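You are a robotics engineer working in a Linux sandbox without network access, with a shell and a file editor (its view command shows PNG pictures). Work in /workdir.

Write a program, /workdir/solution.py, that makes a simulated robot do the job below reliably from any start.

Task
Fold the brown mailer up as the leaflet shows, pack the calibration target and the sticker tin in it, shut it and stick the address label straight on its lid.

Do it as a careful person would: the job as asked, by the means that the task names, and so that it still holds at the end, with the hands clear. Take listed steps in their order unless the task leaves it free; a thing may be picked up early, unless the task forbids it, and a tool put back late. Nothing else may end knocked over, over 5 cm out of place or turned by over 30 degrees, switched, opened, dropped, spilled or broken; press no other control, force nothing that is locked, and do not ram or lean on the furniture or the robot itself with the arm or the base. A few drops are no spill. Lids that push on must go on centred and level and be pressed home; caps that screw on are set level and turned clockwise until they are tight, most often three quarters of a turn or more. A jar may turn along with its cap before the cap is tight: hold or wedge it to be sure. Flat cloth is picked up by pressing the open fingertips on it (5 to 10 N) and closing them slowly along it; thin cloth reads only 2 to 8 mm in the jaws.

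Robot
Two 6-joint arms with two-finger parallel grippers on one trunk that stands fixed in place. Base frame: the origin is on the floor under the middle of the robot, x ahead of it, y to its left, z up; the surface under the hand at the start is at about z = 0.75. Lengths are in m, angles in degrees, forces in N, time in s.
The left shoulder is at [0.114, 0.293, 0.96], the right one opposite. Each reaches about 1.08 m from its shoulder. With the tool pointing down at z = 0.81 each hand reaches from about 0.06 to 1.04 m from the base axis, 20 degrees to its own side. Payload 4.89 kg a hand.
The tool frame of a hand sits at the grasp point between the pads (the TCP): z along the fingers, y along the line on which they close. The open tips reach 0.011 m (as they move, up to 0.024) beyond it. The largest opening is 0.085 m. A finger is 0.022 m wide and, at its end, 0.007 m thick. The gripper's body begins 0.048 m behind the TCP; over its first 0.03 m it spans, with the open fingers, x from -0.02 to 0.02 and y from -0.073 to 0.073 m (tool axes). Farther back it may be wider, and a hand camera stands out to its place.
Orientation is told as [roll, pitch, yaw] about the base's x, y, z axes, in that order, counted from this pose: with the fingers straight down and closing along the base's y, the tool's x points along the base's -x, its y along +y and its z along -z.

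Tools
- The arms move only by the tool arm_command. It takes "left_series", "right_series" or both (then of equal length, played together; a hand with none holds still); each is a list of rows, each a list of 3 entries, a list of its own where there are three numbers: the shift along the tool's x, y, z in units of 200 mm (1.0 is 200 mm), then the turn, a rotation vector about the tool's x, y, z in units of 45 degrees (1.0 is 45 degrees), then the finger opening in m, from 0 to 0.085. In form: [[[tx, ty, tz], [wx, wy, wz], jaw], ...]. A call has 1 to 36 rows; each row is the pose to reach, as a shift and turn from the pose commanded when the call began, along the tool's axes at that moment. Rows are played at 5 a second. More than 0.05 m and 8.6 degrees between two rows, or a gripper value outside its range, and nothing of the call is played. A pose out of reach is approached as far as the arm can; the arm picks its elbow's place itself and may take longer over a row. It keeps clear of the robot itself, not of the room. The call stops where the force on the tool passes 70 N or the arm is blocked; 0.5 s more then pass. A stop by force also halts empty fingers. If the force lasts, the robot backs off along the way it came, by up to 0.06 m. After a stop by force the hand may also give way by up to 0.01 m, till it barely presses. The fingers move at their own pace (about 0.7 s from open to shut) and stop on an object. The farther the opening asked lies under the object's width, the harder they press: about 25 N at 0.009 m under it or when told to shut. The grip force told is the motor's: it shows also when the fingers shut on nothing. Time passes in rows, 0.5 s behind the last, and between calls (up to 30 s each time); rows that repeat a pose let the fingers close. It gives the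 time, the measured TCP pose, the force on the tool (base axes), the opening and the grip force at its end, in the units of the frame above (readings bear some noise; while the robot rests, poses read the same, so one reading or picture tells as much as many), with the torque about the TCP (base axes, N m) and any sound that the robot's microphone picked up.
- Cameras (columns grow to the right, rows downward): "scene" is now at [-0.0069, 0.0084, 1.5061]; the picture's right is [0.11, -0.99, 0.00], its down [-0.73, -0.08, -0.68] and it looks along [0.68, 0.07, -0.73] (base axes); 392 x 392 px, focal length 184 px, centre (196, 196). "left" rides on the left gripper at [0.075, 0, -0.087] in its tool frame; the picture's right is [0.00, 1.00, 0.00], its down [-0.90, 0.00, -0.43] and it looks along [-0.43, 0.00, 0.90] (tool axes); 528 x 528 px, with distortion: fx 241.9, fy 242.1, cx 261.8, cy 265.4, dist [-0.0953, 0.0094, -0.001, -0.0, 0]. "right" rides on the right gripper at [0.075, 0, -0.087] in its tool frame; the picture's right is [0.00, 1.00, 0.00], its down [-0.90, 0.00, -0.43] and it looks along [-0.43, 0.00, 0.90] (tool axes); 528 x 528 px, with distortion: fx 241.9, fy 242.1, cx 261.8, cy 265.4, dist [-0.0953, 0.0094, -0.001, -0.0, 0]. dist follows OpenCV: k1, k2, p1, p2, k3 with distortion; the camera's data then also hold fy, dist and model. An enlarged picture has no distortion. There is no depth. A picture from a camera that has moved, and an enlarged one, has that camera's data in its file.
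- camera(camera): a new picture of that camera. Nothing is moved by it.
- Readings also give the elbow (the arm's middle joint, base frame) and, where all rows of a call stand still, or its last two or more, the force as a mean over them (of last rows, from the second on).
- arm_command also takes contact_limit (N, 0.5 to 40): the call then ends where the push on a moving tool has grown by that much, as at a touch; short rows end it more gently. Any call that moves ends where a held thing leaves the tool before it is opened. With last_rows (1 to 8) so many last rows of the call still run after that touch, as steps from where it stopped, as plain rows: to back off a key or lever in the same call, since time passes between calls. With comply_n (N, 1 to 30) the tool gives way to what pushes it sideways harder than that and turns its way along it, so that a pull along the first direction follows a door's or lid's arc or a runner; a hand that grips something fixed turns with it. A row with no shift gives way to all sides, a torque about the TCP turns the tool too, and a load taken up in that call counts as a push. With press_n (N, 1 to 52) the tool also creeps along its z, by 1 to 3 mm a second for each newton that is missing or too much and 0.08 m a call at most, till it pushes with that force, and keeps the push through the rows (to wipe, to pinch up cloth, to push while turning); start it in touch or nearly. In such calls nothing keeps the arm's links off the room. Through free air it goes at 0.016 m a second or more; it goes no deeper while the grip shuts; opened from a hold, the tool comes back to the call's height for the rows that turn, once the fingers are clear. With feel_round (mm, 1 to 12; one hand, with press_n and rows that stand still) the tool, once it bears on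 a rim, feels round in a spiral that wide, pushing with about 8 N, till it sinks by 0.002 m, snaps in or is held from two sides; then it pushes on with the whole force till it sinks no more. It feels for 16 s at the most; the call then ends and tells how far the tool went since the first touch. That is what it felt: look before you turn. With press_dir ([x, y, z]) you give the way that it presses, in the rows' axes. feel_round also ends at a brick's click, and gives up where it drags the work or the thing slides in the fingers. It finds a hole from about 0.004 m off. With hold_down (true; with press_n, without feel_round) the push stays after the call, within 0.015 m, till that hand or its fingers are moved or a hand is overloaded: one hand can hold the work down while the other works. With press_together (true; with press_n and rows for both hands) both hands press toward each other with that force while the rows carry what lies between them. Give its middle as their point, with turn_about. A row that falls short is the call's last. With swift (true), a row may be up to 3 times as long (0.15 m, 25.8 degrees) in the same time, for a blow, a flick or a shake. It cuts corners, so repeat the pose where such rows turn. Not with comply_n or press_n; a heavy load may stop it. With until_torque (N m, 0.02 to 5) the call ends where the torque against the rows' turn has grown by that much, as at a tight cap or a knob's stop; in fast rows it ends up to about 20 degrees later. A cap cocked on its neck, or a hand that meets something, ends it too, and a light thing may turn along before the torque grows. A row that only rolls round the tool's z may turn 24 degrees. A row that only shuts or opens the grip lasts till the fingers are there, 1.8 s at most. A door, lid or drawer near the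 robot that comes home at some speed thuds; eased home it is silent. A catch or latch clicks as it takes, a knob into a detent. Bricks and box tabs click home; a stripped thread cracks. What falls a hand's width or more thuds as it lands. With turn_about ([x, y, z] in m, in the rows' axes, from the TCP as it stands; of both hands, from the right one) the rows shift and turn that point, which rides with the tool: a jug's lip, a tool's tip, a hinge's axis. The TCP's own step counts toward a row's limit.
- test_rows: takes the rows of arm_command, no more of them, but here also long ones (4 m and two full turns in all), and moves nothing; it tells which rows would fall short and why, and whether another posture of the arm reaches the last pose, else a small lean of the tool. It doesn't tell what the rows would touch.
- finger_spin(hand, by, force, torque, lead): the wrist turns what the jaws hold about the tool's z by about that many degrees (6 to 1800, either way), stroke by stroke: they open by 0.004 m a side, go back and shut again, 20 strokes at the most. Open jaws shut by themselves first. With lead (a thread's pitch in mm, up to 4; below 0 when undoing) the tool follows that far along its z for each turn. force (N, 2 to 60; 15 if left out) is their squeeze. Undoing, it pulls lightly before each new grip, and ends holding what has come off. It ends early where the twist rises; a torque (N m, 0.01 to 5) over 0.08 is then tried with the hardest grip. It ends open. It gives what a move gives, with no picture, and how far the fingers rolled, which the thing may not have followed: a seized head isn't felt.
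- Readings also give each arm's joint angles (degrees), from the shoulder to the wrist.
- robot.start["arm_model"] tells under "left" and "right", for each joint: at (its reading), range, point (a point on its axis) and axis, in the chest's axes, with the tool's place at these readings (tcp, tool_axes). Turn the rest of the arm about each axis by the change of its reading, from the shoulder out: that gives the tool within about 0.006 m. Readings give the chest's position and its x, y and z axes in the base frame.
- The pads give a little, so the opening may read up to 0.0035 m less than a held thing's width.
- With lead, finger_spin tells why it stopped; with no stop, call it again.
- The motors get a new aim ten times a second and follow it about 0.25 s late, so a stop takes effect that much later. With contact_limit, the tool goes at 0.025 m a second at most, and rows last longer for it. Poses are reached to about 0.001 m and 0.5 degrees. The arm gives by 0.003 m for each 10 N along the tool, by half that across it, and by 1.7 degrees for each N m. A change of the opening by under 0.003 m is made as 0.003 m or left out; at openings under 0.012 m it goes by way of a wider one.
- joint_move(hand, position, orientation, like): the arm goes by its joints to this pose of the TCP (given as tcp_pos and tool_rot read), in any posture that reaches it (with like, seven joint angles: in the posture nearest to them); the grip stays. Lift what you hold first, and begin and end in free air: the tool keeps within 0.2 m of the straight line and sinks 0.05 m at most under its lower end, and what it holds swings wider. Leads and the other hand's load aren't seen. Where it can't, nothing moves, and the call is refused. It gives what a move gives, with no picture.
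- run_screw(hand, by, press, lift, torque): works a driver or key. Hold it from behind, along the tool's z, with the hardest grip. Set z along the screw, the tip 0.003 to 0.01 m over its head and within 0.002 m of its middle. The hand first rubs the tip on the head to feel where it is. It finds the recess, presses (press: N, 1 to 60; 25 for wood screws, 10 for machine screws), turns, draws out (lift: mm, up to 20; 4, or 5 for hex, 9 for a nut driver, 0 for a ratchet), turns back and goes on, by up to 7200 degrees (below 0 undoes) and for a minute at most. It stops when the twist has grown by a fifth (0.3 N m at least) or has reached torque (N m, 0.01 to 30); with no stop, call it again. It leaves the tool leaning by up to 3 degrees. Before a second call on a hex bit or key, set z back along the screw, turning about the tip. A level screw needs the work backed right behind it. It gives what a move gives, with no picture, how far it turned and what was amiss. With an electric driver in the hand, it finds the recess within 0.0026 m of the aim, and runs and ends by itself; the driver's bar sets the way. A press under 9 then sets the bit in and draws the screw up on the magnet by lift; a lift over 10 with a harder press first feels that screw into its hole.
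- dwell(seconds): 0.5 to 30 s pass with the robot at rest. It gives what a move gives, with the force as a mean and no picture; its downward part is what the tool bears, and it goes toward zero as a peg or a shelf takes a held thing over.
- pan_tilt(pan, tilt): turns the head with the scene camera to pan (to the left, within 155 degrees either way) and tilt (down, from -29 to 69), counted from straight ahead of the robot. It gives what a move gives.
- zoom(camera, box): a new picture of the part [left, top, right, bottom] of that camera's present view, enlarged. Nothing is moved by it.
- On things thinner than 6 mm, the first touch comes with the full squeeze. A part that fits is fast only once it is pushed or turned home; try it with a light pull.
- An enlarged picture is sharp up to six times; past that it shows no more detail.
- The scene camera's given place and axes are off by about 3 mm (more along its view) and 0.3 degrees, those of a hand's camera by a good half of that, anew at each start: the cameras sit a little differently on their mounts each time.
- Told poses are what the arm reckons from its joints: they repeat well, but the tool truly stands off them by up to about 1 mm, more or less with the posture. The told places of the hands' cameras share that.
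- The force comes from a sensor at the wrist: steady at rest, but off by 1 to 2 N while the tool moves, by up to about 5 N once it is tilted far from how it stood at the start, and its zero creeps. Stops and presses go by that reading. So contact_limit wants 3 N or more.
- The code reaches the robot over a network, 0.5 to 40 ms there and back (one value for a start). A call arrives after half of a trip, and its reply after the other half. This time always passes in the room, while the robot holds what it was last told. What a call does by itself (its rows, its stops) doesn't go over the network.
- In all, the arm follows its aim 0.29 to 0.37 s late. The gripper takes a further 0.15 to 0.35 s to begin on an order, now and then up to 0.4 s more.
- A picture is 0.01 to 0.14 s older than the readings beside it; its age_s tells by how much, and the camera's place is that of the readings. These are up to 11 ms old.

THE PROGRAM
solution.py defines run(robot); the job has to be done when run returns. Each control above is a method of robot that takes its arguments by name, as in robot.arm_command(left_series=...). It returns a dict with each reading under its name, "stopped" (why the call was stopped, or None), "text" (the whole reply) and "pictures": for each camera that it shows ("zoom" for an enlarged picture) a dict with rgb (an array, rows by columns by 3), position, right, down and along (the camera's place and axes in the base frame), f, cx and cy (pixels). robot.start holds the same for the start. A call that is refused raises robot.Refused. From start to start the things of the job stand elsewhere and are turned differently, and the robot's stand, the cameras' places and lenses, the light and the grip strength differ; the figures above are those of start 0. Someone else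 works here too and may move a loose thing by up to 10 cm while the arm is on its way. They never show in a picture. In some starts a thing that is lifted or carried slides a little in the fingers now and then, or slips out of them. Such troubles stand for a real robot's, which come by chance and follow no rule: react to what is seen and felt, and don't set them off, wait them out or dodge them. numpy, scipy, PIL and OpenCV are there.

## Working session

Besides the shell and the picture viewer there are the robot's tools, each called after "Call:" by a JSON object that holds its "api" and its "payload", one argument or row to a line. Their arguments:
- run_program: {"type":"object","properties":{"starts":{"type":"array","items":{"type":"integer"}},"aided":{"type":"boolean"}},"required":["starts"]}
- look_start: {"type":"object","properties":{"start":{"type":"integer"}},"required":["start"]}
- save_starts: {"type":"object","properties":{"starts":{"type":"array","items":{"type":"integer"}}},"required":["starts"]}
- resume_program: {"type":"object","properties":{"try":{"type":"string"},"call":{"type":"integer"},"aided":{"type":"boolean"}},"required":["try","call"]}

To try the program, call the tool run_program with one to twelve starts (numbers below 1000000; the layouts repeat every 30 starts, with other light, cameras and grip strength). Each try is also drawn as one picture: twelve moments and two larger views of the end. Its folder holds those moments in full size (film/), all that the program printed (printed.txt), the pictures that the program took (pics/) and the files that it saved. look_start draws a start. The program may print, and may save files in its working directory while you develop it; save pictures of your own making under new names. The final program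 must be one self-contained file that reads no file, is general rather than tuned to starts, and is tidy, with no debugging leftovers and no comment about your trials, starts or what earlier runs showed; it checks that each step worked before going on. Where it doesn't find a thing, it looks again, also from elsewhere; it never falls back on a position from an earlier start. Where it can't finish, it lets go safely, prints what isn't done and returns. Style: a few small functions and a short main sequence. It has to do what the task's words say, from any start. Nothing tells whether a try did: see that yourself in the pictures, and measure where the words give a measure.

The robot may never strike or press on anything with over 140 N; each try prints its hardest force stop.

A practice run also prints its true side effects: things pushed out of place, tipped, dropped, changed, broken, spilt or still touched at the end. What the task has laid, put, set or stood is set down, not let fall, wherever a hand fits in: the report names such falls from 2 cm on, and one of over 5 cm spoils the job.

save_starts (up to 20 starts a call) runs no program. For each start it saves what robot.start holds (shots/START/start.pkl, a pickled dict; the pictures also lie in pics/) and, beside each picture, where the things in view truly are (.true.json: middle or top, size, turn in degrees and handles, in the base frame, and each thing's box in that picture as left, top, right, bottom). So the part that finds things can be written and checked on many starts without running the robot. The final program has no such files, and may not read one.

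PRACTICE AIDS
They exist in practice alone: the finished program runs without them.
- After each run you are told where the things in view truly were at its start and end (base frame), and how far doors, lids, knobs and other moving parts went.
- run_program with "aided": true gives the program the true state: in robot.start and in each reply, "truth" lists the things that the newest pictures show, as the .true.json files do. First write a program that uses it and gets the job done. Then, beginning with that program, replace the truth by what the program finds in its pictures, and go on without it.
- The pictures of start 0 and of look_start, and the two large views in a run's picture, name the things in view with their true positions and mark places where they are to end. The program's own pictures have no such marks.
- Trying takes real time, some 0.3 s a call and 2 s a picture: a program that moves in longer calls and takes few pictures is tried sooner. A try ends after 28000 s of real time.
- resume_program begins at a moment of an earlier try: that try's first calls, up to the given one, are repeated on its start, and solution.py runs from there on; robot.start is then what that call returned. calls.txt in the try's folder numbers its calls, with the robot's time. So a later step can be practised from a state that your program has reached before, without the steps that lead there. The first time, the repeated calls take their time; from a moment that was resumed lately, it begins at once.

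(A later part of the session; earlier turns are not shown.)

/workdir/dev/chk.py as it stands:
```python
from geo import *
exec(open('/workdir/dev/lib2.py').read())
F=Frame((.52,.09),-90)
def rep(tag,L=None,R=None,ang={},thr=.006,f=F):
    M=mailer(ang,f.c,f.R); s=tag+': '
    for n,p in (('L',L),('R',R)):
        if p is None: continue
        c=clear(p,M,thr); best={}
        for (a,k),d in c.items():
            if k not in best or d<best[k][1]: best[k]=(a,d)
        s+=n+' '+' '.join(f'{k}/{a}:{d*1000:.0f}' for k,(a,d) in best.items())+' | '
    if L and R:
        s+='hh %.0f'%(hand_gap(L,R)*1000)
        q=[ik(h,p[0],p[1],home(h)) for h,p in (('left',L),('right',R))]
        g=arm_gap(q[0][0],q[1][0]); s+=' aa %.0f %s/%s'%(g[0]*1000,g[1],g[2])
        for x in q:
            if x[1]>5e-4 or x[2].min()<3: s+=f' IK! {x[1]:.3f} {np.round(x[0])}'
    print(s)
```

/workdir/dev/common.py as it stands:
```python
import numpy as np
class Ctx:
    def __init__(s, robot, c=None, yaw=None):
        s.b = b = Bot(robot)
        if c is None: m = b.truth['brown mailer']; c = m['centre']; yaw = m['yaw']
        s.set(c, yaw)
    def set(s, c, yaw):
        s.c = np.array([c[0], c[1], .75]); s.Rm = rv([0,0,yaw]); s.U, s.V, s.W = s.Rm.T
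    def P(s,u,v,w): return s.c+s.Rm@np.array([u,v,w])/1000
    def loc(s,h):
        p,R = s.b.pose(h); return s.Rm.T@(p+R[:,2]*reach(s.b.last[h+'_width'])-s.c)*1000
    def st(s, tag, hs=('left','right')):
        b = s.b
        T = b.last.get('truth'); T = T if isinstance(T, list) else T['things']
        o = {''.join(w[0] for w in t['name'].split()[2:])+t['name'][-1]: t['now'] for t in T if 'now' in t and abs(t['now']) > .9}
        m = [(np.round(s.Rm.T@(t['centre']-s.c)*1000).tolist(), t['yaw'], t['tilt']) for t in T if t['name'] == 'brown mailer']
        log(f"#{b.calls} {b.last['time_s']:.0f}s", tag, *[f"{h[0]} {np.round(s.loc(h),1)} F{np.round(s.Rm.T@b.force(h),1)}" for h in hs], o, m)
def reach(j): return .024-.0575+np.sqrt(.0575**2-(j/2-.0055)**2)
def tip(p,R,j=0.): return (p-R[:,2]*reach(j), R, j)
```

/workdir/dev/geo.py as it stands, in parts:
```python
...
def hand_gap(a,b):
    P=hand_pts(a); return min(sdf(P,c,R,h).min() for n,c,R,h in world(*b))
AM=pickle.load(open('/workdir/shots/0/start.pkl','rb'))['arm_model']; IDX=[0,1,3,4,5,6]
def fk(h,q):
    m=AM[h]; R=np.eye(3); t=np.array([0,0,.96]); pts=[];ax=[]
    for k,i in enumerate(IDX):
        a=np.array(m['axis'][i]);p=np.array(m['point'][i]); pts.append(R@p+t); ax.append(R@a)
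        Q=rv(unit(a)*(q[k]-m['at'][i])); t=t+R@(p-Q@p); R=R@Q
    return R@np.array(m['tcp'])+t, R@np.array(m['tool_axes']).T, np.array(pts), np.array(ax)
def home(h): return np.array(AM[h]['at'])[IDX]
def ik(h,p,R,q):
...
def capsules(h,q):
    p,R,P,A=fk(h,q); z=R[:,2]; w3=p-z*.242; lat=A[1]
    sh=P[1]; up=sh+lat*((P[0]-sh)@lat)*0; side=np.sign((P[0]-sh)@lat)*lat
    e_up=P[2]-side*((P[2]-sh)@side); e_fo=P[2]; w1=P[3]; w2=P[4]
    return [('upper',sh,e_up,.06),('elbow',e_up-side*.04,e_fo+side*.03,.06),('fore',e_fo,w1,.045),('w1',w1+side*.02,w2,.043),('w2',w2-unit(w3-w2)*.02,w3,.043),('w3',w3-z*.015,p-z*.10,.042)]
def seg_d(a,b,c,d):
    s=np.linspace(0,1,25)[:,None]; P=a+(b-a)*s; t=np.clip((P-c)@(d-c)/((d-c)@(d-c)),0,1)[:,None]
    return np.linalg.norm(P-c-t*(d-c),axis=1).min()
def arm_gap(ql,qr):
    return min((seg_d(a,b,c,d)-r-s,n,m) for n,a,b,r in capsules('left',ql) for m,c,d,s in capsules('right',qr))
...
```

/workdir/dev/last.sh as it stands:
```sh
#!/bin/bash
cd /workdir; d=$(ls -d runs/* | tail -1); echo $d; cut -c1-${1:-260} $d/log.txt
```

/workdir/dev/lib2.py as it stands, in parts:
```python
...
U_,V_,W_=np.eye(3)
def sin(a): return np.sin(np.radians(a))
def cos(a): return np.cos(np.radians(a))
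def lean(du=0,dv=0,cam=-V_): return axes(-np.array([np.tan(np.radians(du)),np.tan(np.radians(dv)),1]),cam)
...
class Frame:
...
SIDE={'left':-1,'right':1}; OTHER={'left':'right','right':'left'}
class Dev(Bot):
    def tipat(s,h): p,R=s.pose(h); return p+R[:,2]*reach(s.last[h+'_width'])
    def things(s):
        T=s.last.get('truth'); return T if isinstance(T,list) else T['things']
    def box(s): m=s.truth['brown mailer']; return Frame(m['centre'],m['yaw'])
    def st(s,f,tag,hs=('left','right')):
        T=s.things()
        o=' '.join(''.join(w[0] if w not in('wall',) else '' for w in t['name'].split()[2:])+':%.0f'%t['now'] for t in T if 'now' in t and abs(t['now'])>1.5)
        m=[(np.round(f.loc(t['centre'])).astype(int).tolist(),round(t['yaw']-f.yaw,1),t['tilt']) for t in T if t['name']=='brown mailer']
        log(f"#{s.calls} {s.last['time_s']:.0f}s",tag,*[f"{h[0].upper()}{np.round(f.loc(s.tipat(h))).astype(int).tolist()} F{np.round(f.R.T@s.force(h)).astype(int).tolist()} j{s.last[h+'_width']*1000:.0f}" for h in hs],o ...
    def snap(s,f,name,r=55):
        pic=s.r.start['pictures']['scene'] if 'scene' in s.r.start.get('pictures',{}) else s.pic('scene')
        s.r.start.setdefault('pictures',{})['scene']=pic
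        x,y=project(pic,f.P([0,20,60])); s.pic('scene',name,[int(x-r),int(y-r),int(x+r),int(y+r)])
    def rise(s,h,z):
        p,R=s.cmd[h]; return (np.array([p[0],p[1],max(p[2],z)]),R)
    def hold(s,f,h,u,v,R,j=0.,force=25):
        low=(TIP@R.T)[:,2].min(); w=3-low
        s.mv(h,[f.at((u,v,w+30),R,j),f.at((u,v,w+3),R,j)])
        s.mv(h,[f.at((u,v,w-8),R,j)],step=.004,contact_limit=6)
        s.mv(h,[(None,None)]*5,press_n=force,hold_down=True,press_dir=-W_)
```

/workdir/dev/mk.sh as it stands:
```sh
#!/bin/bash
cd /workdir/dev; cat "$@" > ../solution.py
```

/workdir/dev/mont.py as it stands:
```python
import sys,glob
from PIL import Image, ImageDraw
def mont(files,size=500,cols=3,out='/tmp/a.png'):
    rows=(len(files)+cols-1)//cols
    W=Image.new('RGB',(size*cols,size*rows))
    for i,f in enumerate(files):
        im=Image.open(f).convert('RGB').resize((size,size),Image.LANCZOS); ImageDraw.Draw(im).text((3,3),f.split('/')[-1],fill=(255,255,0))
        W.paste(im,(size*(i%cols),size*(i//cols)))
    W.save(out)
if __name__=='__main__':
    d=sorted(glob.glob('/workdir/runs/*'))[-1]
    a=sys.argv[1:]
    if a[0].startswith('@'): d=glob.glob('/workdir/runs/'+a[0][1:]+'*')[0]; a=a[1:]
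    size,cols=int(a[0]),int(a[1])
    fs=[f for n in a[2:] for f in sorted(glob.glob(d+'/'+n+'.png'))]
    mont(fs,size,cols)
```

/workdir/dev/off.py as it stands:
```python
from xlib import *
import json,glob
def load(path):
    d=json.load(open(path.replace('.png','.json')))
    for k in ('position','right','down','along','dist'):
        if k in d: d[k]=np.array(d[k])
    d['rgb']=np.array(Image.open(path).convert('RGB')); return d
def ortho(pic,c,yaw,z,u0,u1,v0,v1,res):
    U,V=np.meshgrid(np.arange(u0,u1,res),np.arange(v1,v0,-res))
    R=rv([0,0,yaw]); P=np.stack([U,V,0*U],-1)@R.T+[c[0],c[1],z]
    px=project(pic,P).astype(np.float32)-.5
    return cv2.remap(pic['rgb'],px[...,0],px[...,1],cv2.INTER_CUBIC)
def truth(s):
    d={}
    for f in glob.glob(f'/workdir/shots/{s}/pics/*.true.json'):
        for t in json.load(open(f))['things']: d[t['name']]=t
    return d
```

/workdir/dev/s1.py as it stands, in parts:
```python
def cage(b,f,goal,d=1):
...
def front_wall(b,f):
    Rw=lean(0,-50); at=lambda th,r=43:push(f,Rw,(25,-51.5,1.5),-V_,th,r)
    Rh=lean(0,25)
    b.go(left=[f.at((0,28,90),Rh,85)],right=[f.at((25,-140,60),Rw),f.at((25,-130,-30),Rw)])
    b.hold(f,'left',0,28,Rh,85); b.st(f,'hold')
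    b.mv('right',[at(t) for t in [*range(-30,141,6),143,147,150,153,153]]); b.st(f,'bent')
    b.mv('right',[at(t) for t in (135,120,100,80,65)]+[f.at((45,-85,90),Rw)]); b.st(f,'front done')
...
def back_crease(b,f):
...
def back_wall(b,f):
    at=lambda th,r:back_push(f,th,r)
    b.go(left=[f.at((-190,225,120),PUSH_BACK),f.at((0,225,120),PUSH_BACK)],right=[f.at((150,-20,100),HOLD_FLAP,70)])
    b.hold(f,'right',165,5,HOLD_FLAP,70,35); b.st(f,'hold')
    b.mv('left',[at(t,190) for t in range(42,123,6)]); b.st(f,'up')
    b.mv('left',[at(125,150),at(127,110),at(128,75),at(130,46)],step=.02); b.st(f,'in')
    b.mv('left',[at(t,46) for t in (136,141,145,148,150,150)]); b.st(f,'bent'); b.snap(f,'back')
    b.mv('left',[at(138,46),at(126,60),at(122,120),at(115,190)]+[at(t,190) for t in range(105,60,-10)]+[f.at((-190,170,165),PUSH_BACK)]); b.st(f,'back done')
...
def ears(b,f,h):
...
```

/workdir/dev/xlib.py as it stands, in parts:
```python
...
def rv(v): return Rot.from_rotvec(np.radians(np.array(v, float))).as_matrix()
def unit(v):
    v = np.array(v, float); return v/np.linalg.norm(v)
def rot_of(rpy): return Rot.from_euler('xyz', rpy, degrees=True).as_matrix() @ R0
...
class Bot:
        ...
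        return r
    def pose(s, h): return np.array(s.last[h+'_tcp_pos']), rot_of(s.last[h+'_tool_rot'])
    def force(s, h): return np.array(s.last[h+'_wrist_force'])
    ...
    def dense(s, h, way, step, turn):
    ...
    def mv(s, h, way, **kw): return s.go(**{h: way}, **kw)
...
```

```bash
cd /workdir; dev/last.sh; python dev/mont.py 500 3 edge back ears
```

```text
runs/017_start4
#2 4s caged L[-140, -65, 0] F[-3, -3, 6] j0 R[140, 65, 0] F[2, 2, 5] j0  [([0, 0, 1], 0.0, 0)]
#3 8s moved L[-139, -65, -2] F[-2, 0, 0] j0 R[140, 65, 0] F[2, 4, 5] j0  [([0, 5, 1], -1.0, 0)]
#6 9s free L[-145, -70, 150] F[0, 0, 0] j0 R[144, 69, 150] F[0, 0, 0] j0  [([0, 5, 2], -1.0, 0)]
  [5] right hand out of reach, approached as far as the arm can: row 10 (row 10: the arm would meet the robot's body; short by 0.015 m and 0.0 degrees)
#10 16s hold L[0, 28, 7] F[-1, -8, 24] j86 R[25, -132, -15] F[-1, 0, 1] j0  [([0, 0, 1], 0.0, 0)]
  [9] right hand out of reach, approached as far as the arm can: row 1 (row 1: the arm would meet the robot's body; short by 0.022 m and 0.0 degrees)
#11 17s bent L[0, 28, 7] F[-1, -8, 24] j86 R[25, -131, -16] F[0, -1, 1] j0  [([0, 0, 1], 0.0, 0)]
#12 20s front done L[-1, 32, 6] F[-1, 1, 21] j88 R[46, -85, 90] F[-1, 0, 0] j0 b:4 f:11 [([1, 7, 1], 1.0, 0)]
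  [11] stopped in row 4 (left hand): the held thing left the tool; the commanded pose is now the measured one
#15 27s pinch L[-45, 96, 60] F[4, -1, -3] j0 R[45, -57, 33] F[0, 0, 1] j0 f:11 b:4 [([1, 7, 4], 1.0, 3)]
#18 31s hold L[-45, 96, 6] F[4, -8, 25] j0 R[45, -57, 33] F[0, 0, 1] j0 b:4 f:11 [([1, 7, 6], 1.0, 4)]
#19 36s flip L[-45, 96, 6] F[4, -7, 25] j0 R[46, 61, 130] F[0, 1, 1] j0 b:4 [([1, 7, 6], 1.0, 4)]
#21 40s let go L[-220, 149, 127] F[4, -1, -2] j0 R[45, -18, 105] F[0, 0, 1] j0 f:11 b:4 [([-1, 10, 4], 1.0, 3)]
#22 43s down L[-220, 149, 127] F[4, 0, -3] j0 R[46, -57, 33] F[0, 0, 1] j0 f:11 b:4 [([-1, 10, 4], 1.0, 3)]
#23 44s crease done L[-220, 149, 127] F[4, 0, -2] j0 R[45, -66, 84] F[0, 0, 0] j40 f:11 b:4 [([-1, 10, 4], 1.0, 3)]
  OFF left [-0.0011 -0.0008 -0.0029] 0.14142134726243202
#27 53s hold L[1, 223, 117] F[1, 0, -1] j0 R[165, 7, 5] F[1, -3, 36] j74 f:11 b:4 [([-1, 9, 2], 1.0, 0)]
#28 56s up L[0, -34, 162] F[1, -1, -1] j0 R[165, 7, 5] F[1, -2, 36] j74 f:11 b:4 [([-1, 10, 2], 1.0, 0)]
#29 59s in L[0, 31, 34] F[1, -1, 0] j0 R[165, 7, 5] F[1, -3, 36] j74 b:4 f:11 [([-1, 10, 2], 1.0, 0)]
#30 60s bent L[0, 18, 25] F[1, -1, 0] j0 R[165, 7, 5] F[1, -3, 36] j74 b:4 f:11 [([-1, 10, 2], 1.0, 0)]
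#32 65s back done L[-190, 171, 165] F[1, -1, -1] j0 R[165, 6, 5] F[-2, -4, 35] j75 f:11 b:4 [([-1, 10, 2], 1.0, 0)]
#34 73s ear 60 L[-112, 33, 19] F[2, 2, -1] j0  [([-1, 10, 2], 1.0, 0)]
#35 74s ear 120 L[-81, 18, 19] F[-2, 1, 1] j0 b:4 [([-1, 10, 2], 1.0, 0)]
#36 76s ear 158 L[-62, 30, 19] F[-2, 1, 1] j0 b:4 f:11 [([-1, 10, 2], 1.0, 0)]
#37 78s ear done L[-82, 18, 85] F[-2, 2, 1] j0 b:4 [([-1, 10, 2], 1.0, 0)]
#39 82s ear 60 L[-114, -32, 19] F[1, 1, 0] j0 f:11 [([-1, 10, 2], 1.0, 0)]
#40 84s ear 120 L[-82, -18, 19] F[0, 0, 0] j0 f:11 [([-1, 10, 2], 1.0, 0)]
#41 86s ear 158 L[-63, -30, 19] F[0, 1, 0] j0 f:11 [([-1, 10, 2], 1.0, 0)]
#42 88s ear done L[-81, -17, 85] F[0, 1, 0] j0 f:11 [([0, 10, 2], 1.0, 0)]
```

View /tmp/a.png

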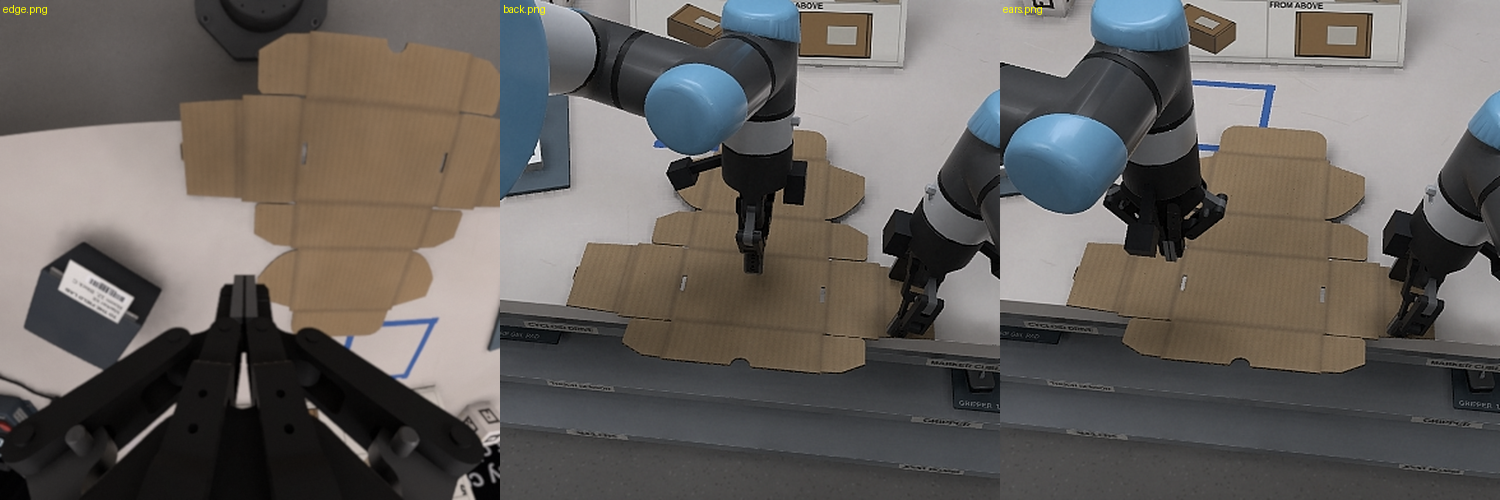

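```bash
cd /workdir/dev; cat > m1.py <<'E'
def run(robot):
    b=Dev(robot); rng=np.random.default_rng(0); out=[]
    for i in range(70):
        h=('left','right')[i%2]; s=SIDE[h]
        p=np.array([rng.uniform(.30,.42),rng.uniform(-.15,.2)*(1 if s>0 else -1)+(0 if s>0 else .1),rng.uniform(.72,.8)])
        R=rv([0,0,-90])@lean(s*rng.uniform(0,35),-rng.uniform(30,65))
        p0,Rc=b.cmd[h]; way=b.dense(h,[(np.array([.5,-s*.2,.85]),R),(p,R)],.03,30)
        rows=[[(Rc.T@(q-p0)/.2).tolist(),(Rot.from_matrix(Rc.T@Q).as_rotvec()/(np.pi/4)).tolist(),0.] for q,Q,j in way]
        r=robot.test_rows(**{h+'_series':rows})
        out.append((h,p,R,r['text']))
    pickle.dump(out,open('tr.pkl','wb'))
E
./mk.sh xlib.py lib2.py s1.py m1.py
```

```text
(no output)
```

Call:
{"api": "run_program", "payload": {
  "starts": [4]
}}

```text
start 4: the program ran to its end; ended at 2 s after 70 calls; force stops 0; side effects: none; picture: runs/018_start4/film.png
truly, at the start (base frame, m): brown mailer middle [0.635, 0.08, 0.751], turned -104.0 degrees; calibration target middle [0.701, 0.436, 0.766], turned -68.0 degrees; brown mailer inside top [0.639, 0.079, 0.753], turned -104.0 degrees; sticker tin middle [0.783, 0.462, 0.766], turned -80.0 degrees; address label middle [0.649, -0.209, 0.825], turned -128.0 degrees; brown mailer right inner wall middle [0.591, -0.096, 0.751], turned to -0.0 degrees (shut 90.0, open 0.0); brown mailer right wall top middle [0.599, -0.066, 0.751], turned to -0.0 degrees (shut 90.0, open 0.0); brown mailer right outer wall middle [0.606, -0.034, 0.751], turned to -0.0 degrees (shut 90.0, open 0.0); label feeder middle [0.697, -0.247, 0.787], turned -128.0 degrees; brown mailer right front ear middle [0.532, -0.005, 0.751], turned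 to -0.0 degrees (shut 90.0, open 0.0); brown mailer right back ear middle [0.686, -0.044, 0.751], turned to 0.0 degrees (shut 90.0, open 0.0); kitting board middle [0.738, 0.448, 0.754], turned -73.0 degrees; brown mailer left inner wall middle [0.679, 0.256, 0.751], turned to -0.0 degrees (shut 90.0, open 0.0); brown mailer right lid wing middle [0.766, -0.054, 0.751], turned to 0.0 degrees (shut 90.0, open 0.0); brown mailer front wall middle [0.557, 0.099, 0.751], turned to 0.0 degrees (shut 90.0, open 0.0); brown mailer left wall top middle [0.671, 0.225, 0.751], turned to -0.0 degrees (shut 90.0, open 0.0)
truly, at the end (base frame, m): brown mailer middle [0.635, 0.08, 0.751], turned -104.0 degrees; calibration target middle [0.701, 0.436, 0.766], turned -68.0 degrees; brown mailer inside top [0.639, 0.079, 0.753], turned -104.0 degrees; sticker tin middle [0.783, 0.462, 0.766], turned -80.0 degrees; address label middle [0.649, -0.209, 0.825], turned -128.0 degrees; brown mailer right inner wall middle [0.591, -0.096, 0.751], turned to -0.0 degrees (shut 90.0, open 0.0); brown mailer right wall top middle [0.599, -0.066, 0.751], turned to -0.0 degrees (shut 90.0, open 0.0); brown mailer right outer wall middle [0.606, -0.034, 0.751], turned to -0.0 degrees (shut 90.0, open 0.0); label feeder middle [0.697, -0.247, 0.787], turned -128.0 degrees; brown mailer right front ear middle [0.532, -0.005, 0.751], turned to -0.0 degrees (shut 90.0, open 0.0); brown mailer right back ear middle [0.686, -0.044, 0.751], turned to 0.0 degrees (shut 90.0, open 0.0); kitting board middle [0.738, 0.448, 0.754], turned -73.0 degrees; brown mailer left inner wall middle [0.679, 0.256, 0.751], turned to -0.0 degrees (shut 90.0, open 0.0); brown mailer right lid wing middle [0.766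, -0.054, 0.751], turned to 0.0 degrees (shut 90.0, open 0.0); brown mailer front wall middle [0.557, 0.099, 0.751], turned to 0.0 degrees (shut 90.0, open 0.0); brown mailer left wall top middle [0.671, 0.225, 0.751], turned to -0.0 degrees (shut 90.0, open 0.0)
truly, parts that move: brown mailer right inner wall turns from 90 (shut) to 0 (open) degrees: -0 at the start, -0 to -0 on the way, -0 at the end; brown mailer right wall top turns from 90 (shut) to 0 (open) degrees: -0 at the start, -0 to -0 on the way, -0 at the end; brown mailer right outer wall turns from 90 (shut) to 0 (open) degrees: -0 at the start, -0 to -0 on the way, -0 at the end; brown mailer right front ear turns from 90 (shut) to 0 (open) degrees: -0 at the start, -0 to -0 on the way, -0 at the end; brown mailer right back ear turns from 90 (shut) to 0 (open) degrees: 0 at the start, 0 to 0 on the way, 0 at the end; brown mailer left inner wall turns from 90 (shut) to 0 (open) degrees: -0 at the start, -0 to -0 on the way, -0 at the end; brown mailer right lid wing turns from 90 (shut) to 0 (open) degrees: 0 at the start, 0 to 0 on the way, 0 at the end; brown mailer front wall turns from 90 (shut) to 0 (open) degrees: 0 at the start, 0 to 0 on the way, 0 at the end
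```

```bash
cd /workdir; cat > /tmp/c.py <<'E'
import sys,re,glob; sys.path.insert(0,'/workdir/dev')
from chk import *
out=pickle.load(open(sorted(glob.glob('/workdir/runs/*/tr.pkl'))[-1],'rb'))
print(out[0][3][:600]); rows=[]
for h,p,R,t in out:
    q,e,m=ik(h,p,R,home(h))
    g=min((seg_d(a,b,np.array([0,0,0.]),np.array([0,0,1.5]))-r,n) for n,a,b,r in capsules(h,q))
    why=set(re.findall(r'row \d+: ([^;)]*)',t))
    rows.append((round(g[0],3),g[1],h[0],round(e,3),int(m.min()),int(m.argmin()),why))
for r in sorted(rows,key=lambda r:r[0])[:45]: print(*r)
print([r for r in sorted(rows,key=lambda r:r[0])[45:] if r[-1]])
E
python /tmp/c.py
```

```text
left hand would fall short: row 14, 15, 16, 17, 18 (row 14: the arm would meet the robot's body; short by 0.011 m and 0.0 degrees; no clear posture reaches the last pose from here; it does with the tool turned by [-8.0, 0.0, -13.0] degrees about the base axes)
-0.031 elbow r 0.0 27 4 {"the arm would meet the robot's body"}
-0.017 elbow l 0.0 28 4 {"the arm would meet the robot's body"}
-0.005 elbow l 0.0 34 4 {"the arm would meet the robot's body"}
-0.005 elbow r 0.0 39 4 {"the arm would meet the robot's body"}
-0.004 elbow r 0.0 38 4 {"the arm would meet the robot's body"}
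-0.002 elbow r 0.0 43 4 set()
0.002 elbow r 0.0 45 4 {"the arm would meet the robot's body"}
0.006 elbow r 0.0 45 4 set()
0.009 elbow r 0.0 44 4 set()
0.012 elbow r 0.0 31 4 {"the arm would meet the robot's body"}
0.021 elbow r 0.0 35 4 set()
0.028 elbow r 0.0 21 3 {"the arm would meet the robot's body"}
0.03 elbow l 0.0 27 2 {"the arm would meet the robot's body"}
0.03 elbow l 0.0 24 2 {"the arm would meet the robot's body"}
0.032 elbow r 0.0 43 4 set()
0.037 elbow l 0.0 33 2 {"the arm would meet the robot's body"}
0.038 elbow r 0.0 34 2 set()
0.046 elbow r 0.0 42 2 {"the arm would meet the robot's body"}
0.047 elbow r 0.0 44 4 {"the arm would meet the robot's body"}
0.049 elbow r 0.0 23 2 set()
0.052 elbow r 0.0 40 4 {"the arm would meet the robot's body"}
0.057 elbow r 0.0 49 2 set()
0.064 elbow r 0.0 40 2 {"the arm would meet the robot's body"}
0.068 elbow r 0.0 31 2 set()
0.069 elbow l 0.0 35 3 {"the arm would meet the robot's body"}
0.07 elbow r 0.0 51 2 set()
0.071 elbow l 0.0 36 3 {"the arm would meet the robot's body"}
0.081 elbow r 0.0 33 2 set()
0.084 elbow l 0.0 36 2 {"the arm would meet the robot's body"}
0.084 elbow l 0.0 25 2 set()
0.086 elbow l 0.0 22 2 set()
0.088 elbow r 0.0 28 2 set()
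0.093 elbow r 0.0 23 2 set()
0.108 elbow r 0.0 31 2 {"the arm would meet the robot's body"}
0.112 elbow r 0.0 15 3 {"the arm would meet the robot's body"}
0.115 elbow r 0.0 29 2 {"the arm would meet the robot's body"}
0.12 elbow r 0.0 14 2 set()
0.124 elbow l 0.0 11 2 {"the arm would meet the robot's body"}
0.132 elbow r 0.0 29 2 set()
0.135 elbow l 0.0 18 2 set()
0.141 elbow r 0.0 15 2 {"the arm would meet the robot's body"}
0.142 elbow r 0.0 18 2 set()
0.147 elbow r 0.0 20 2 set()
0.153 elbow l 0.0 10 2 set()
0.165 upper l 0.0 8 3 {"the arm would meet the robot's body"}
[(np.float64(0.167), 'upper', 'r', np.float64(0.0), 10, 3, {"the arm would meet the robot's body"}), (np.float64(0.169), 'upper', 'l', np.float64(0.0), 26, 3, {"the arm would meet the robot's body"}), (np.float64(0.176), 'upper', 'l', np.float64(0.0), -1, 3, {"the arm would meet the robot's body"}), (np.float64(0.186), 'upper', 'l', np.float64(0.0), 8, 3, {"the arm would meet the robot's body"}), (np.float64(0.187), 'upper', 'r', np.float64(0.0), 12, 3, {"the arm would meet the robot's body"}), (np.float64(0.189), 'upper', 'l', np.float64(0.0), 6, 3, {"the arm would meet the robot's body"}), (np.float64(0.193), 'upper', 'l', np.float64(0.0), 17, 2, {"the arm would meet the robot's body"}), (np.float64(0.194), 'upper', 'r', np.float64(0.0), 12, 3, {"the arm would meet the robot's body"}), (np.float64(0.2), 'upper', 'l', np.float64(0.0), 11, 3, {"the arm would meet the robot's body"}), (np.float64(0.206), 'upper', 'l', np.float64(0.0), 8, 2, {"the arm would meet the robot's body"}), (np.float64(0.208), 'upper', 'l', np.float64(0.0), 5, 2, {"the arm would meet the robot's body"}), (np.float64(0.21), 'upper', 'l', np.float64(0.0), -5, 3, {"the arm would meet the robot's body"}), (np.float64(0.217), 'upper',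 'l', np.float64(0.0), -3, 3, {"the arm would meet the robot's body"}), (np.float64(0.22), 'upper', 'l', np.float64(0.0), -12, 3, {"the arm would meet the robot's body"}), (np.float64(0.223), 'upper', 'r', np.float64(0.0), -4, 3, {"the arm would meet the robot's body"}), (np.float64(0.224), 'upper', 'l', np.float64(0.0), -40, 3, {"the arm would meet the robot's body"}), (np.float64(0.224), 'upper', 'l', np.float64(0.0), 0, 3, {"the arm would meet the robot's body"}), (np.float64(0.225), 'upper', 'l', np.float64(0.0), -7, 3, {"the arm would meet the robot's body"}), (np.float64(0.226), 'upper', 'l', np.float64(0.0), -16, 3, {"the arm would meet the robot's body"}), (np.float64(0.227), 'upper', 'l', np.float64(0.0), 0, 2, {"the arm would meet the robot's body"})]
```

```bash
cd /workdir; cat > /tmp/c.py <<'E'
import sys,re,glob; sys.path.insert(0,'/workdir/dev')
from chk import *
out=pickle.load(open(sorted(glob.glob('/workdir/runs/*/tr.pkl'))[-1],'rb'))
st=pickle.load(open('/workdir/shots/4/start.pkl','rb'))
print({k:AM['right'][k] for k in ('range','point','at')})
res=[]
for h,p,R,t in out:
    s=SIDE[h]; b=Bot.__new__(Bot); b.cmd={h:(np.array(st[h+'_tcp_pos']),rot_of(st[h+'_tool_rot']))}; b.jaw={h:0}
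    way=b.dense(h,[(np.array([.5,-s*.2,.85]),R),(p,R)],.03,30)
    m=re.search(r'\(row (\d+):.*?short by ([\d.]+)',t); k=int(m.group(1))-1 if m else len(way)-1
    P=way[k][0]
    if m: P=P+unit(way[k-1][0]-P)*float(m.group(2))
    q,e,mm=ik(h,P,way[k][1],home(h)); _,_,pts,_=fk(h,q); w3=P-R[:,2]*.242
    C=capsules(h,q)
    d=lambda a0,b0,names:min((round(seg_d(a,b,np.array(a0),np.array(b0))-r,3),n) for n,a,b,r in C if n in names)
    W=('fore','w1','w2','w3')
    res.append((bool(m),h[0],np.round(q).astype(int).tolist(),np.round(w3,2).tolist(),d([0,0,0.],[0,0,1.5],W),d([0,0,0.],[0,0,1.5],('elbow','upper')),d([.06,-s*.42,0.],[.06,-s*.42,.96],W)))
for r in sorted(res,key=lambda r:(not r[0],r[1],r[3][1])): print(int(r[0]),*[str(x).replace('np.float64','').replace(' ','') for x in r[1:]])
E
python /tmp/c.py | head -62
```

```text
{'range': [[-170.0, 170.0], [-95.0, 112.0], [0.0, 0.0], [2.0, 164.0], [-66.0, 273.0], [-170.0, 170.0], [-175.0, 175.0]], 'point': [[0.06, -0.42, 0.0], [0.0031, -0.2943, 0.0], [0.0031, -0.2943, 0.0], [0.1693, -0.3629, 0.4068], [0.52, -0.2042, 0.3326], [0.4676, -0.0885, 0.3326], [0.5589, -0.0471, 0.2328]], 'at': [24.35, 16.84, 0.0, 84.07, 101.02, 89.95, 24.46]}
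1 l [40,49,136,236,97,50] [0.24,0.09,0.93] ((0.191),'w2') ((0.148),'elbow') ((0.243),'fore')
1 l [42,47,139,241,117,37] [0.21,0.1,0.94] ((0.176),'w2') ((0.128),'elbow') ((0.223),'fore')
1 l [50,47,143,239,115,49] [0.15,0.1,0.94] ((0.133),'w3') ((0.079),'elbow') ((0.197),'fore')
1 l [37,49,139,244,119,25] [0.24,0.12,0.93] ((0.201),'w2') ((0.165),'elbow') ((0.224),'fore')
1 l [34,58,135,256,107,42] [0.25,0.13,0.89] ((0.217),'w2') ((0.183),'upper') ((0.23),'fore')
1 l [36,48,142,248,113,33] [0.23,0.13,0.94] ((0.202),'w2') ((0.17),'elbow') ((0.204),'fore')
1 l [30,52,141,252,102,36] [0.25,0.16,0.92] ((0.23),'w2') ((0.197),'upper') ((0.203),'fore')
1 l [41,52,153,253,111,38] [0.15,0.16,0.94] ((0.177),'w3') ((0.15),'elbow') ((0.126),'fore')
1 l [28,50,147,245,90,38] [0.24,0.17,0.93] ((0.227),'w2') ((0.201),'upper') ((0.166),'fore')
1 l [27,52,144,258,113,15] [0.24,0.17,0.93] ((0.234),'w2') ((0.202),'upper') ((0.182),'fore')
1 l [26,53,143,248,94,35] [0.26,0.17,0.92] ((0.24),'w2') ((0.205),'upper') ((0.186),'fore')
1 l [25,52,146,254,111,14] [0.25,0.18,0.93] ((0.241),'w2') ((0.208),'upper') ((0.169),'fore')
1 l [24,51,156,255,104,21] [0.21,0.21,0.95] ((0.232),'w2') ((0.21),'upper') ((0.109),'fore')
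1 l [20,55,146,260,106,12] [0.26,0.21,0.93] ((0.26),'w2') ((0.218),'upper') ((0.161),'fore')
1 l [18,54,150,255,86,30] [0.25,0.22,0.93] ((0.259),'w2') ((0.221),'upper') ((0.137),'fore')
1 l [18,54,153,263,105,11] [0.23,0.22,0.94] ((0.251),'w2') ((0.22),'upper') ((0.118),'fore')
1 l [17,50,156,244,78,28] [0.24,0.22,0.94] ((0.25),'w2') ((0.221),'upper') ((0.106),'fore')
1 l [16,49,157,248,83,27] [0.24,0.23,0.95] ((0.252),'w2') ((0.222),'upper') ((0.104),'fore')
1 l [15,54,154,263,102,10] [0.23,0.24,0.95] ((0.26),'w2') ((0.223),'upper') ((0.112),'fore')
1 l [13,57,152,268,80,35] [0.24,0.24,0.93] ((0.271),'w2') ((0.225),'upper') ((0.122),'fore')
1 l [12,57,150,264,86,26] [0.26,0.24,0.92] ((0.276),'w2') ((0.225),'upper') ((0.131),'fore')
1 l [15,47,158,254,82,30] [0.23,0.24,0.97] ((0.256),'w2') ((0.223),'upper') ((0.1),'fore')
1 l [8,48,157,247,80,20] [0.26,0.25,0.96] ((0.276),'w2') ((0.226),'upper') ((0.105),'fore')
1 l [7,47,157,257,81,22] [0.25,0.26,0.97] ((0.283),'w2') ((0.226),'upper') ((0.104),'fore')
1 l [8,46,159,250,85,16] [0.25,0.26,0.97] ((0.275),'w2') ((0.226),'upper') ((0.098),'fore')
1 l [-1,39,160,238,63,19] [0.28,0.29,0.98] ((0.301),'w2') ((0.229),'upper') ((0.098),'fore')
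1 r [4,49,156,257,69,28] [0.27,-0.27,0.96] ((0.296),'w2') ((0.227),'upper') ((0.111),'fore')
1 r [22,53,147,261,91,37] [0.24,-0.2,0.93] ((0.251),'w2') ((0.215),'upper') ((0.157),'fore')
1 r [23,53,146,263,103,25] [0.25,-0.2,0.93] ((0.25),'w2') ((0.213),'upper') ((0.168),'fore')
1 r [22,52,150,262,96,32] [0.23,-0.2,0.94] ((0.243),'w2') ((0.213),'upper') ((0.143),'fore')
1 r [23,53,146,263,105,22] [0.24,-0.2,0.94] ((0.248),'w2') ((0.212),'upper') ((0.166),'fore')
1 r [24,52,147,258,103,25] [0.24,-0.19,0.94] ((0.243),'w2') ((0.211),'upper') ((0.16),'fore')
1 r [40,50,149,250,99,48] [0.17,-0.15,0.94] ((0.183),'w2') ((0.147),'elbow') ((0.154),'fore')
1 r [33,50,141,246,117,21] [0.24,-0.14,0.93] ((0.214),'w2') ((0.186),'upper') ((0.206),'fore')
1 r [35,50,139,246,106,39] [0.25,-0.13,0.93] ((0.209),'w2') ((0.18),'elbow') ((0.223),'fore')
1 r [36,51,137,248,113,34] [0.25,-0.12,0.93] ((0.21),'w2') ((0.179),'elbow') ((0.232),'fore')
1 r [37,49,138,245,103,46] [0.24,-0.12,0.93] ((0.201),'w2') ((0.166),'elbow') ((0.227),'fore')
1 r [37,48,140,244,118,26] [0.23,-0.12,0.94] ((0.199),'w2') ((0.164),'elbow') ((0.217),'fore')
1 r [41,48,137,228,100,45] [0.24,-0.09,0.92] ((0.185),'w2') ((0.14),'elbow') ((0.239),'fore')
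1 r [42,56,129,248,111,49] [0.25,-0.08,0.9] ((0.191),'w2') ((0.152),'elbow') ((0.277),'fore')
1 r [43,49,132,233,115,39] [0.24,-0.07,0.93] ((0.181),'w2') ((0.128),'elbow') ((0.269),'fore')
1 r [45,48,132,236,108,51] [0.23,-0.06,0.94] ((0.172),'w2') ((0.116),'elbow') ((0.272),'fore')
1 r [52,46,129,222,132,35] [0.21,-0.01,0.93] ((0.131),'w2') ((0.067),'elbow') ((0.286),'fore')
1 r [53,47,125,220,103,59] [0.21,0.0,0.94] ((0.132),'w2') ((0.064),'elbow') ((0.302),'fore')
0 l [49,38,139,212,119,42] [0.2,0.06,0.96] ((0.144),'w1') ((0.084),'elbow') ((0.234),'fore')
0 l [49,47,142,232,126,36] [0.17,0.09,0.93] ((0.14),'w3') ((0.086),'elbow') ((0.206),'fore')
0 l [39,39,145,226,101,42] [0.22,0.12,0.96] ((0.188),'w2') ((0.135),'elbow') ((0.193),'fore')
0 l [35,38,154,233,97,39] [0.19,0.16,0.98] ((0.203),'w1') ((0.153),'elbow') ((0.136),'fore')
0 l [31,41,150,232,105,28] [0.23,0.16,0.96] ((0.216),'w2') ((0.184),'elbow') ((0.16),'fore')
0 l [32,49,152,244,103,31] [0.2,0.17,0.94] ((0.212),'w1') ((0.191),'upper') ((0.133),'fore')
0 l [29,38,152,229,107,23] [0.23,0.17,0.97] ((0.222),'w2') ((0.187),'elbow') ((0.148),'fore')
0 l [23,39,150,223,103,20] [0.27,0.18,0.96] ((0.243),'w2') ((0.212),'upper') ((0.16),'fore')
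0 l [23,44,150,233,80,34] [0.26,0.19,0.95] ((0.243),'w2') ((0.211),'upper') ((0.157),'fore')
0 r [35,30,146,210,99,36] [0.25,-0.13,0.99] ((0.204),'w2') ((0.142),'elbow') ((0.193),'fore')
0 r [42,42,149,231,108,40] [0.18,-0.13,0.95] ((0.174),'w2') ((0.12),'elbow') ((0.163),'fore')
0 r [35,35,143,215,94,40] [0.26,-0.12,0.97] ((0.205),'w2') ((0.147),'elbow') ((0.209),'fore')
0 r [47,43,140,231,99,55] [0.19,-0.08,0.95] ((0.153),'w1') ((0.093),'elbow') ((0.222),'fore')
0 r [56,44,140,229,120,53] [0.14,-0.07,0.94] ((0.103),'w3') ((0.049),'elbow') ((0.221),'fore')
0 r [41,45,134,228,93,52] [0.25,-0.07,0.94] ((0.189),'w2') ((0.132),'elbow') ((0.26),'fore')
0 r [52,44,132,225,105,58] [0.19,-0.03,0.95] ((0.129),'w2') ((0.068),'elbow') ((0.269),'fore')
0 r [53,31,136,192,110,51] [0.19,-0.02,0.99] ((0.123),'w1') ((0.088),'elbow') ((0.251),'fore')
```

```bash
cd /workdir; cat >> /tmp/c.py <<'E'
print('----')
data=[]
for r in res:
    h={'l':'left','r':'right'}[r[1]]; C=capsules(h,np.array(r[2],float))
    P=np.vstack([np.c_[np.linspace(a,b,12),np.full(12,rr)] for n,a,b,rr in C if n in('fore','w1','w2','w3')]); data.append((r[0],P,r))
best=[]
for X in np.arange(0,.26,.01):
  for Z in np.arange(.7,1.0,.01):
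    d=[]
    for bad,P,r in data:
        q=np.c_[P[:,0]-X,P[:,2]-Z]; d.append((np.linalg.norm(np.maximum(q,0),axis=1)+np.minimum(q.max(1),0)-P[:,3]).min())
    d=np.array(d); bad=np.array([x[0] for x in data]); m=np.median(d[bad])
    best.append((np.mean(np.abs(d[bad]-m))+np.sum(np.maximum(m-d[~bad],0))/20,X,Z,m,d))
best.sort(key=lambda x:x[0])
for b in best[:4]: print(np.round(b[:4],3))
d=best[0][4]-best[0][3]; print(np.round(np.sort(d[bad]),3)); print(np.round(np.sort(d[~bad]),3))
for (bd,P,r),x in zip(data,d):
    if bd and abs(x)>.012: print(round(x,3),r[1:4])
E
python /tmp/c.py | sed -n '/----/,$p'
```

```text
----
[0.008 0.14  0.78  0.028]
[0.008 0.15  0.8   0.008]
[0.008 0.14  0.79  0.021]
[0.008 0.15  0.79  0.014]
[-0.01  -0.008 -0.005 -0.004 -0.004 -0.003 -0.002 -0.002 -0.002 -0.002 -0.002 -0.001 -0.001 -0.001 -0.001 -0.001 -0.001 -0.001 -0.    -0.    -0.    -0.     0.     0.     0.     0.     0.001  0.001
  0.001  0.001  0.001  0.001  0.001  0.001  0.002  0.012  0.018  0.023  0.029  0.031  0.031  0.033  0.038  0.064]
[-0.002  0.003  0.006  0.006  0.006  0.007  0.008  0.009  0.009  0.013  0.02   0.021  0.022  0.025  0.027  0.028  0.029  0.032  0.035  0.041  0.046  0.047  0.048  0.06   0.077  0.08 ]
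0.033 ('l', [7, 47, 157, 257, 81, 22], [0.25, 0.26, 0.97])
0.031 ('l', [8, 48, 157, 247, 80, 20], [0.26, 0.25, 0.96])
0.064 ('l', [-1, 39, 160, 238, 63, 19], [0.28, 0.29, 0.98])
0.023 ('l', [16, 49, 157, 248, 83, 27], [0.24, 0.23, 0.95])
0.031 ('r', [4, 49, 156, 257, 69, 28], [0.27, -0.27, 0.96])
0.012 ('l', [24, 51, 156, 255, 104, 21], [0.21, 0.21, 0.95])
0.018 ('l', [17, 50, 156, 244, 78, 28], [0.24, 0.22, 0.94])
0.029 ('l', [15, 47, 158, 254, 82, 30], [0.23, 0.24, 0.97])
0.038 ('l', [8, 46, 159, 250, 85, 16], [0.25, 0.26, 0.97])
```

```bash
cd /workdir/dev; cat > fake.py <<'E'
"""offline replay of planned rows: reach, joint limits, body, arm-arm"""
import geo
from geo import *
exec(open('/workdir/dev/lib2.py').read())
def rod(a,t):
    K=np.array([[0,-a[2],a[1]],[a[2],0,-a[0]],[-a[1],a[0],0]]); return np.eye(3)+np.sin(t)*K+(1-np.cos(t))*K@K
_M={h:([unit(AM[h]['axis'][i]) for i in IDX],[np.array(AM[h]['point'][i]) for i in IDX],np.array(AM[h]['at'])[IDX],np.array(AM[h]['tcp']),np.array(AM[h]['tool_axes']).T) for h in SIDE}
def fk(h,q):
    A,P,at,tcp,T=_M[h]; R=np.eye(3); t=np.array([0,0,.96]); pts=[];ax=[]
    for a,p,d in zip(A,P,np.radians(q-at)):
        pts.append(R@p+t); ax.append(R@a); Q=rod(a,d); t=t+R@(p-Q@p); R=R@Q
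    return R@tcp+t,R@T,np.array(pts),np.array(ax)
geo.fk=fk
def body_gap(C):
    P=np.vstack([np.c_[np.linspace(a,b,8),np.full(8,r)] for n,a,b,r in C if n in('fore','w1','w2','w3')])
    q=np.c_[P[:,0]-.15,P[:,2]-.80]; g=(np.linalg.norm(np.maximum(q,0),axis=1)+np.minimum(q.max(1),0)-P[:,3]).min()-.008
    return min(g,(np.hypot(P[:,0],P[:,1])-P[:,3]).min()-.08)
def margins(h,q):
    rg=np.array(AM[h]['range'])[IDX].copy(); rg[2]=(20,154); m=np.minimum(q-rg[:,0],rg[:,1]-q); return m.min(),int(m.argmin())
class Fake(Dev):
    def __init__(s,start=4):
        st=pickle.load(open(f'/workdir/shots/{start}/start.pkl','rb'))
        s.q={h:np.array(st[h+'_joint angles'])[IDX] for h in SIDE}; s.cmd={h:fk(h,s.q[h])[:2] for h in SIDE}; s.jaw={h:.085 for h in SIDE}
        s.worst={}; s.out=[]; s.rows=0; s.time=0; s.last={}
    def keep(s,k,v,info=''):
        if k not in s.worst or v<s.worst[k][0]: s.worst[k]=(v,info)
    def call(s,paths,**kw):
        n=len(next(iter(paths.values()))); s.time+=.5+.2*n
        for i in range(n):
            for h,path in paths.items():
                p,R,j=path[i]; s.cmd[h]=(p,R); s.jaw[h]=j
                if i%2 and i<n-1: continue
                q,e,m=ik(h,p,R,s.q[h]); s.keep('reach',-e*1000,h[0])
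                if e<.002: s.q[h]=q
                v,k=margins(h,q); s.keep('joint',v,h[0]+str(k)); s.keep('body',body_gap(capsules(h,q))*1000,h[0])
            if i%3==0 or i==n-1:
                g=arm_gap(s.q['left'],s.q['right']); s.keep('arms',g[0]*1000,g[1]+'/'+g[2])
                if np.linalg.norm(s.cmd['left'][0]-s.cmd['right'][0])<.22 and (i%6==0 or i==n-1): s.keep('hands',1000*hand_gap(*[(*s.cmd[h],s.jaw[h]) for h in SIDE]))
        return {'stopped':None,'text':''}
    def pose(s,h): return s.cmd[h]
    def st(s,f,tag,hs=None):
        lim={'reach':-.5,'joint':4,'body':8,'arms':35,'hands':10}
        bad=' '.join(f'{k}={v:.0f}({i})' for k,(v,i) in s.worst.items() if v<lim[k])
        if bad: s.out.append(f'{tag}: {bad}')
        s.worst={}
    def snap(s,*a,**k): pass
    def pic(s,*a,**k): pass
    def place(s,f,poses):
        for h,p in poses.items(): s.mv(h,[p])
        s.worst={}
E
python - <<'E'
s=open('/workdir/dev/lib2.py').read()
s=s.replace("""        s.mv(h,[(None,None)]*5,press_n=force,hold_down=True,press_dir=-W_)""","""        z=(f.R@R)[:,2]; p=s.cmd[h][0]-.00015*force*z[2]*np.array([z[0],z[1],0])
        s.mv(h,[(p,None)]*5,press_n=force,hold_down=True,press_dir=-W_)""")
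s=s.replace("class Dev(Bot):\n","""class Dev(Bot):
    def call(s,paths,**kw):
        r=Bot.call(s,paths,**kw)
        if 'out of reach' in r['text'] or (r['stopped'] and 'contact_limit' not in kw and 'held thing' not in r['stopped']): raise RuntimeError(r['text'][:200])
        return r
""")
open('/workdir/dev/lib2.py','w').write(s)
s=open('/workdir/dev/s1.py').read()
s=s.replace("Rw=lean(0,-50)","Rw=lean(20,-35)").replace("f.at((25,-140,60),Rw),f.at((25,-130,-30),Rw)","f.at((25,-135,60),Rw),f.at((25,-122,-20),Rw)").replace("range(-30,141,6)","range(-24,141,6)")
open('/workdir/dev/s1.py','w').write(s)
E
cat > /tmp/c.py <<'E'
import sys,time; sys.path.insert(0,'/workdir/dev')
from fake import *
exec(open('/workdir/dev/s1.py').read())
for x,y in ((.45,0),(.45,.13),(.61,0),(.61,.13)):
    b=Fake(); f=Frame((x,y),-90); t=time.time()
    b.place(f,{h:f.at((SIDE[h]*145,SIDE[h]*70,150),lean()) for h in SIDE})
    front_wall(b,f); back_crease(b,f); back_wall(b,f); ears(b,f,'left')
    print(x,y,round(b.time),'s',round(time.time()-t),b.out)
E
python /tmp/c.py
```

```text
0.45 0 74 s 1 ['bent: body=6(r)']
0.45 0.13 74 s 1 ['ear 60: joint=1(l2)']
0.61 0 74 s 1 ['hold: reach=-42(l) joint=-22(l2)', 'up: reach=-24(l) joint=-31(l2)']
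0.61 0.13 74 s 1 ['hold: joint=-4(l2)']
```

```bash
cd /workdir/dev; cat > m1.py <<'E'
def run(robot):
    b=Dev(robot); f=b.box(); goal=Frame((.516,.09),-90)
    cage(b,f,goal); b.pic('scene'); f=b.box(); b.st(goal,'free')
    front_wall(b,f); back_crease(b,f); back_wall(b,f); ears(b,f,'left'); b.snap(f,'ears')
E
./mk.sh xlib.py lib2.py s1.py m1.py
```

```text
(no output)
```

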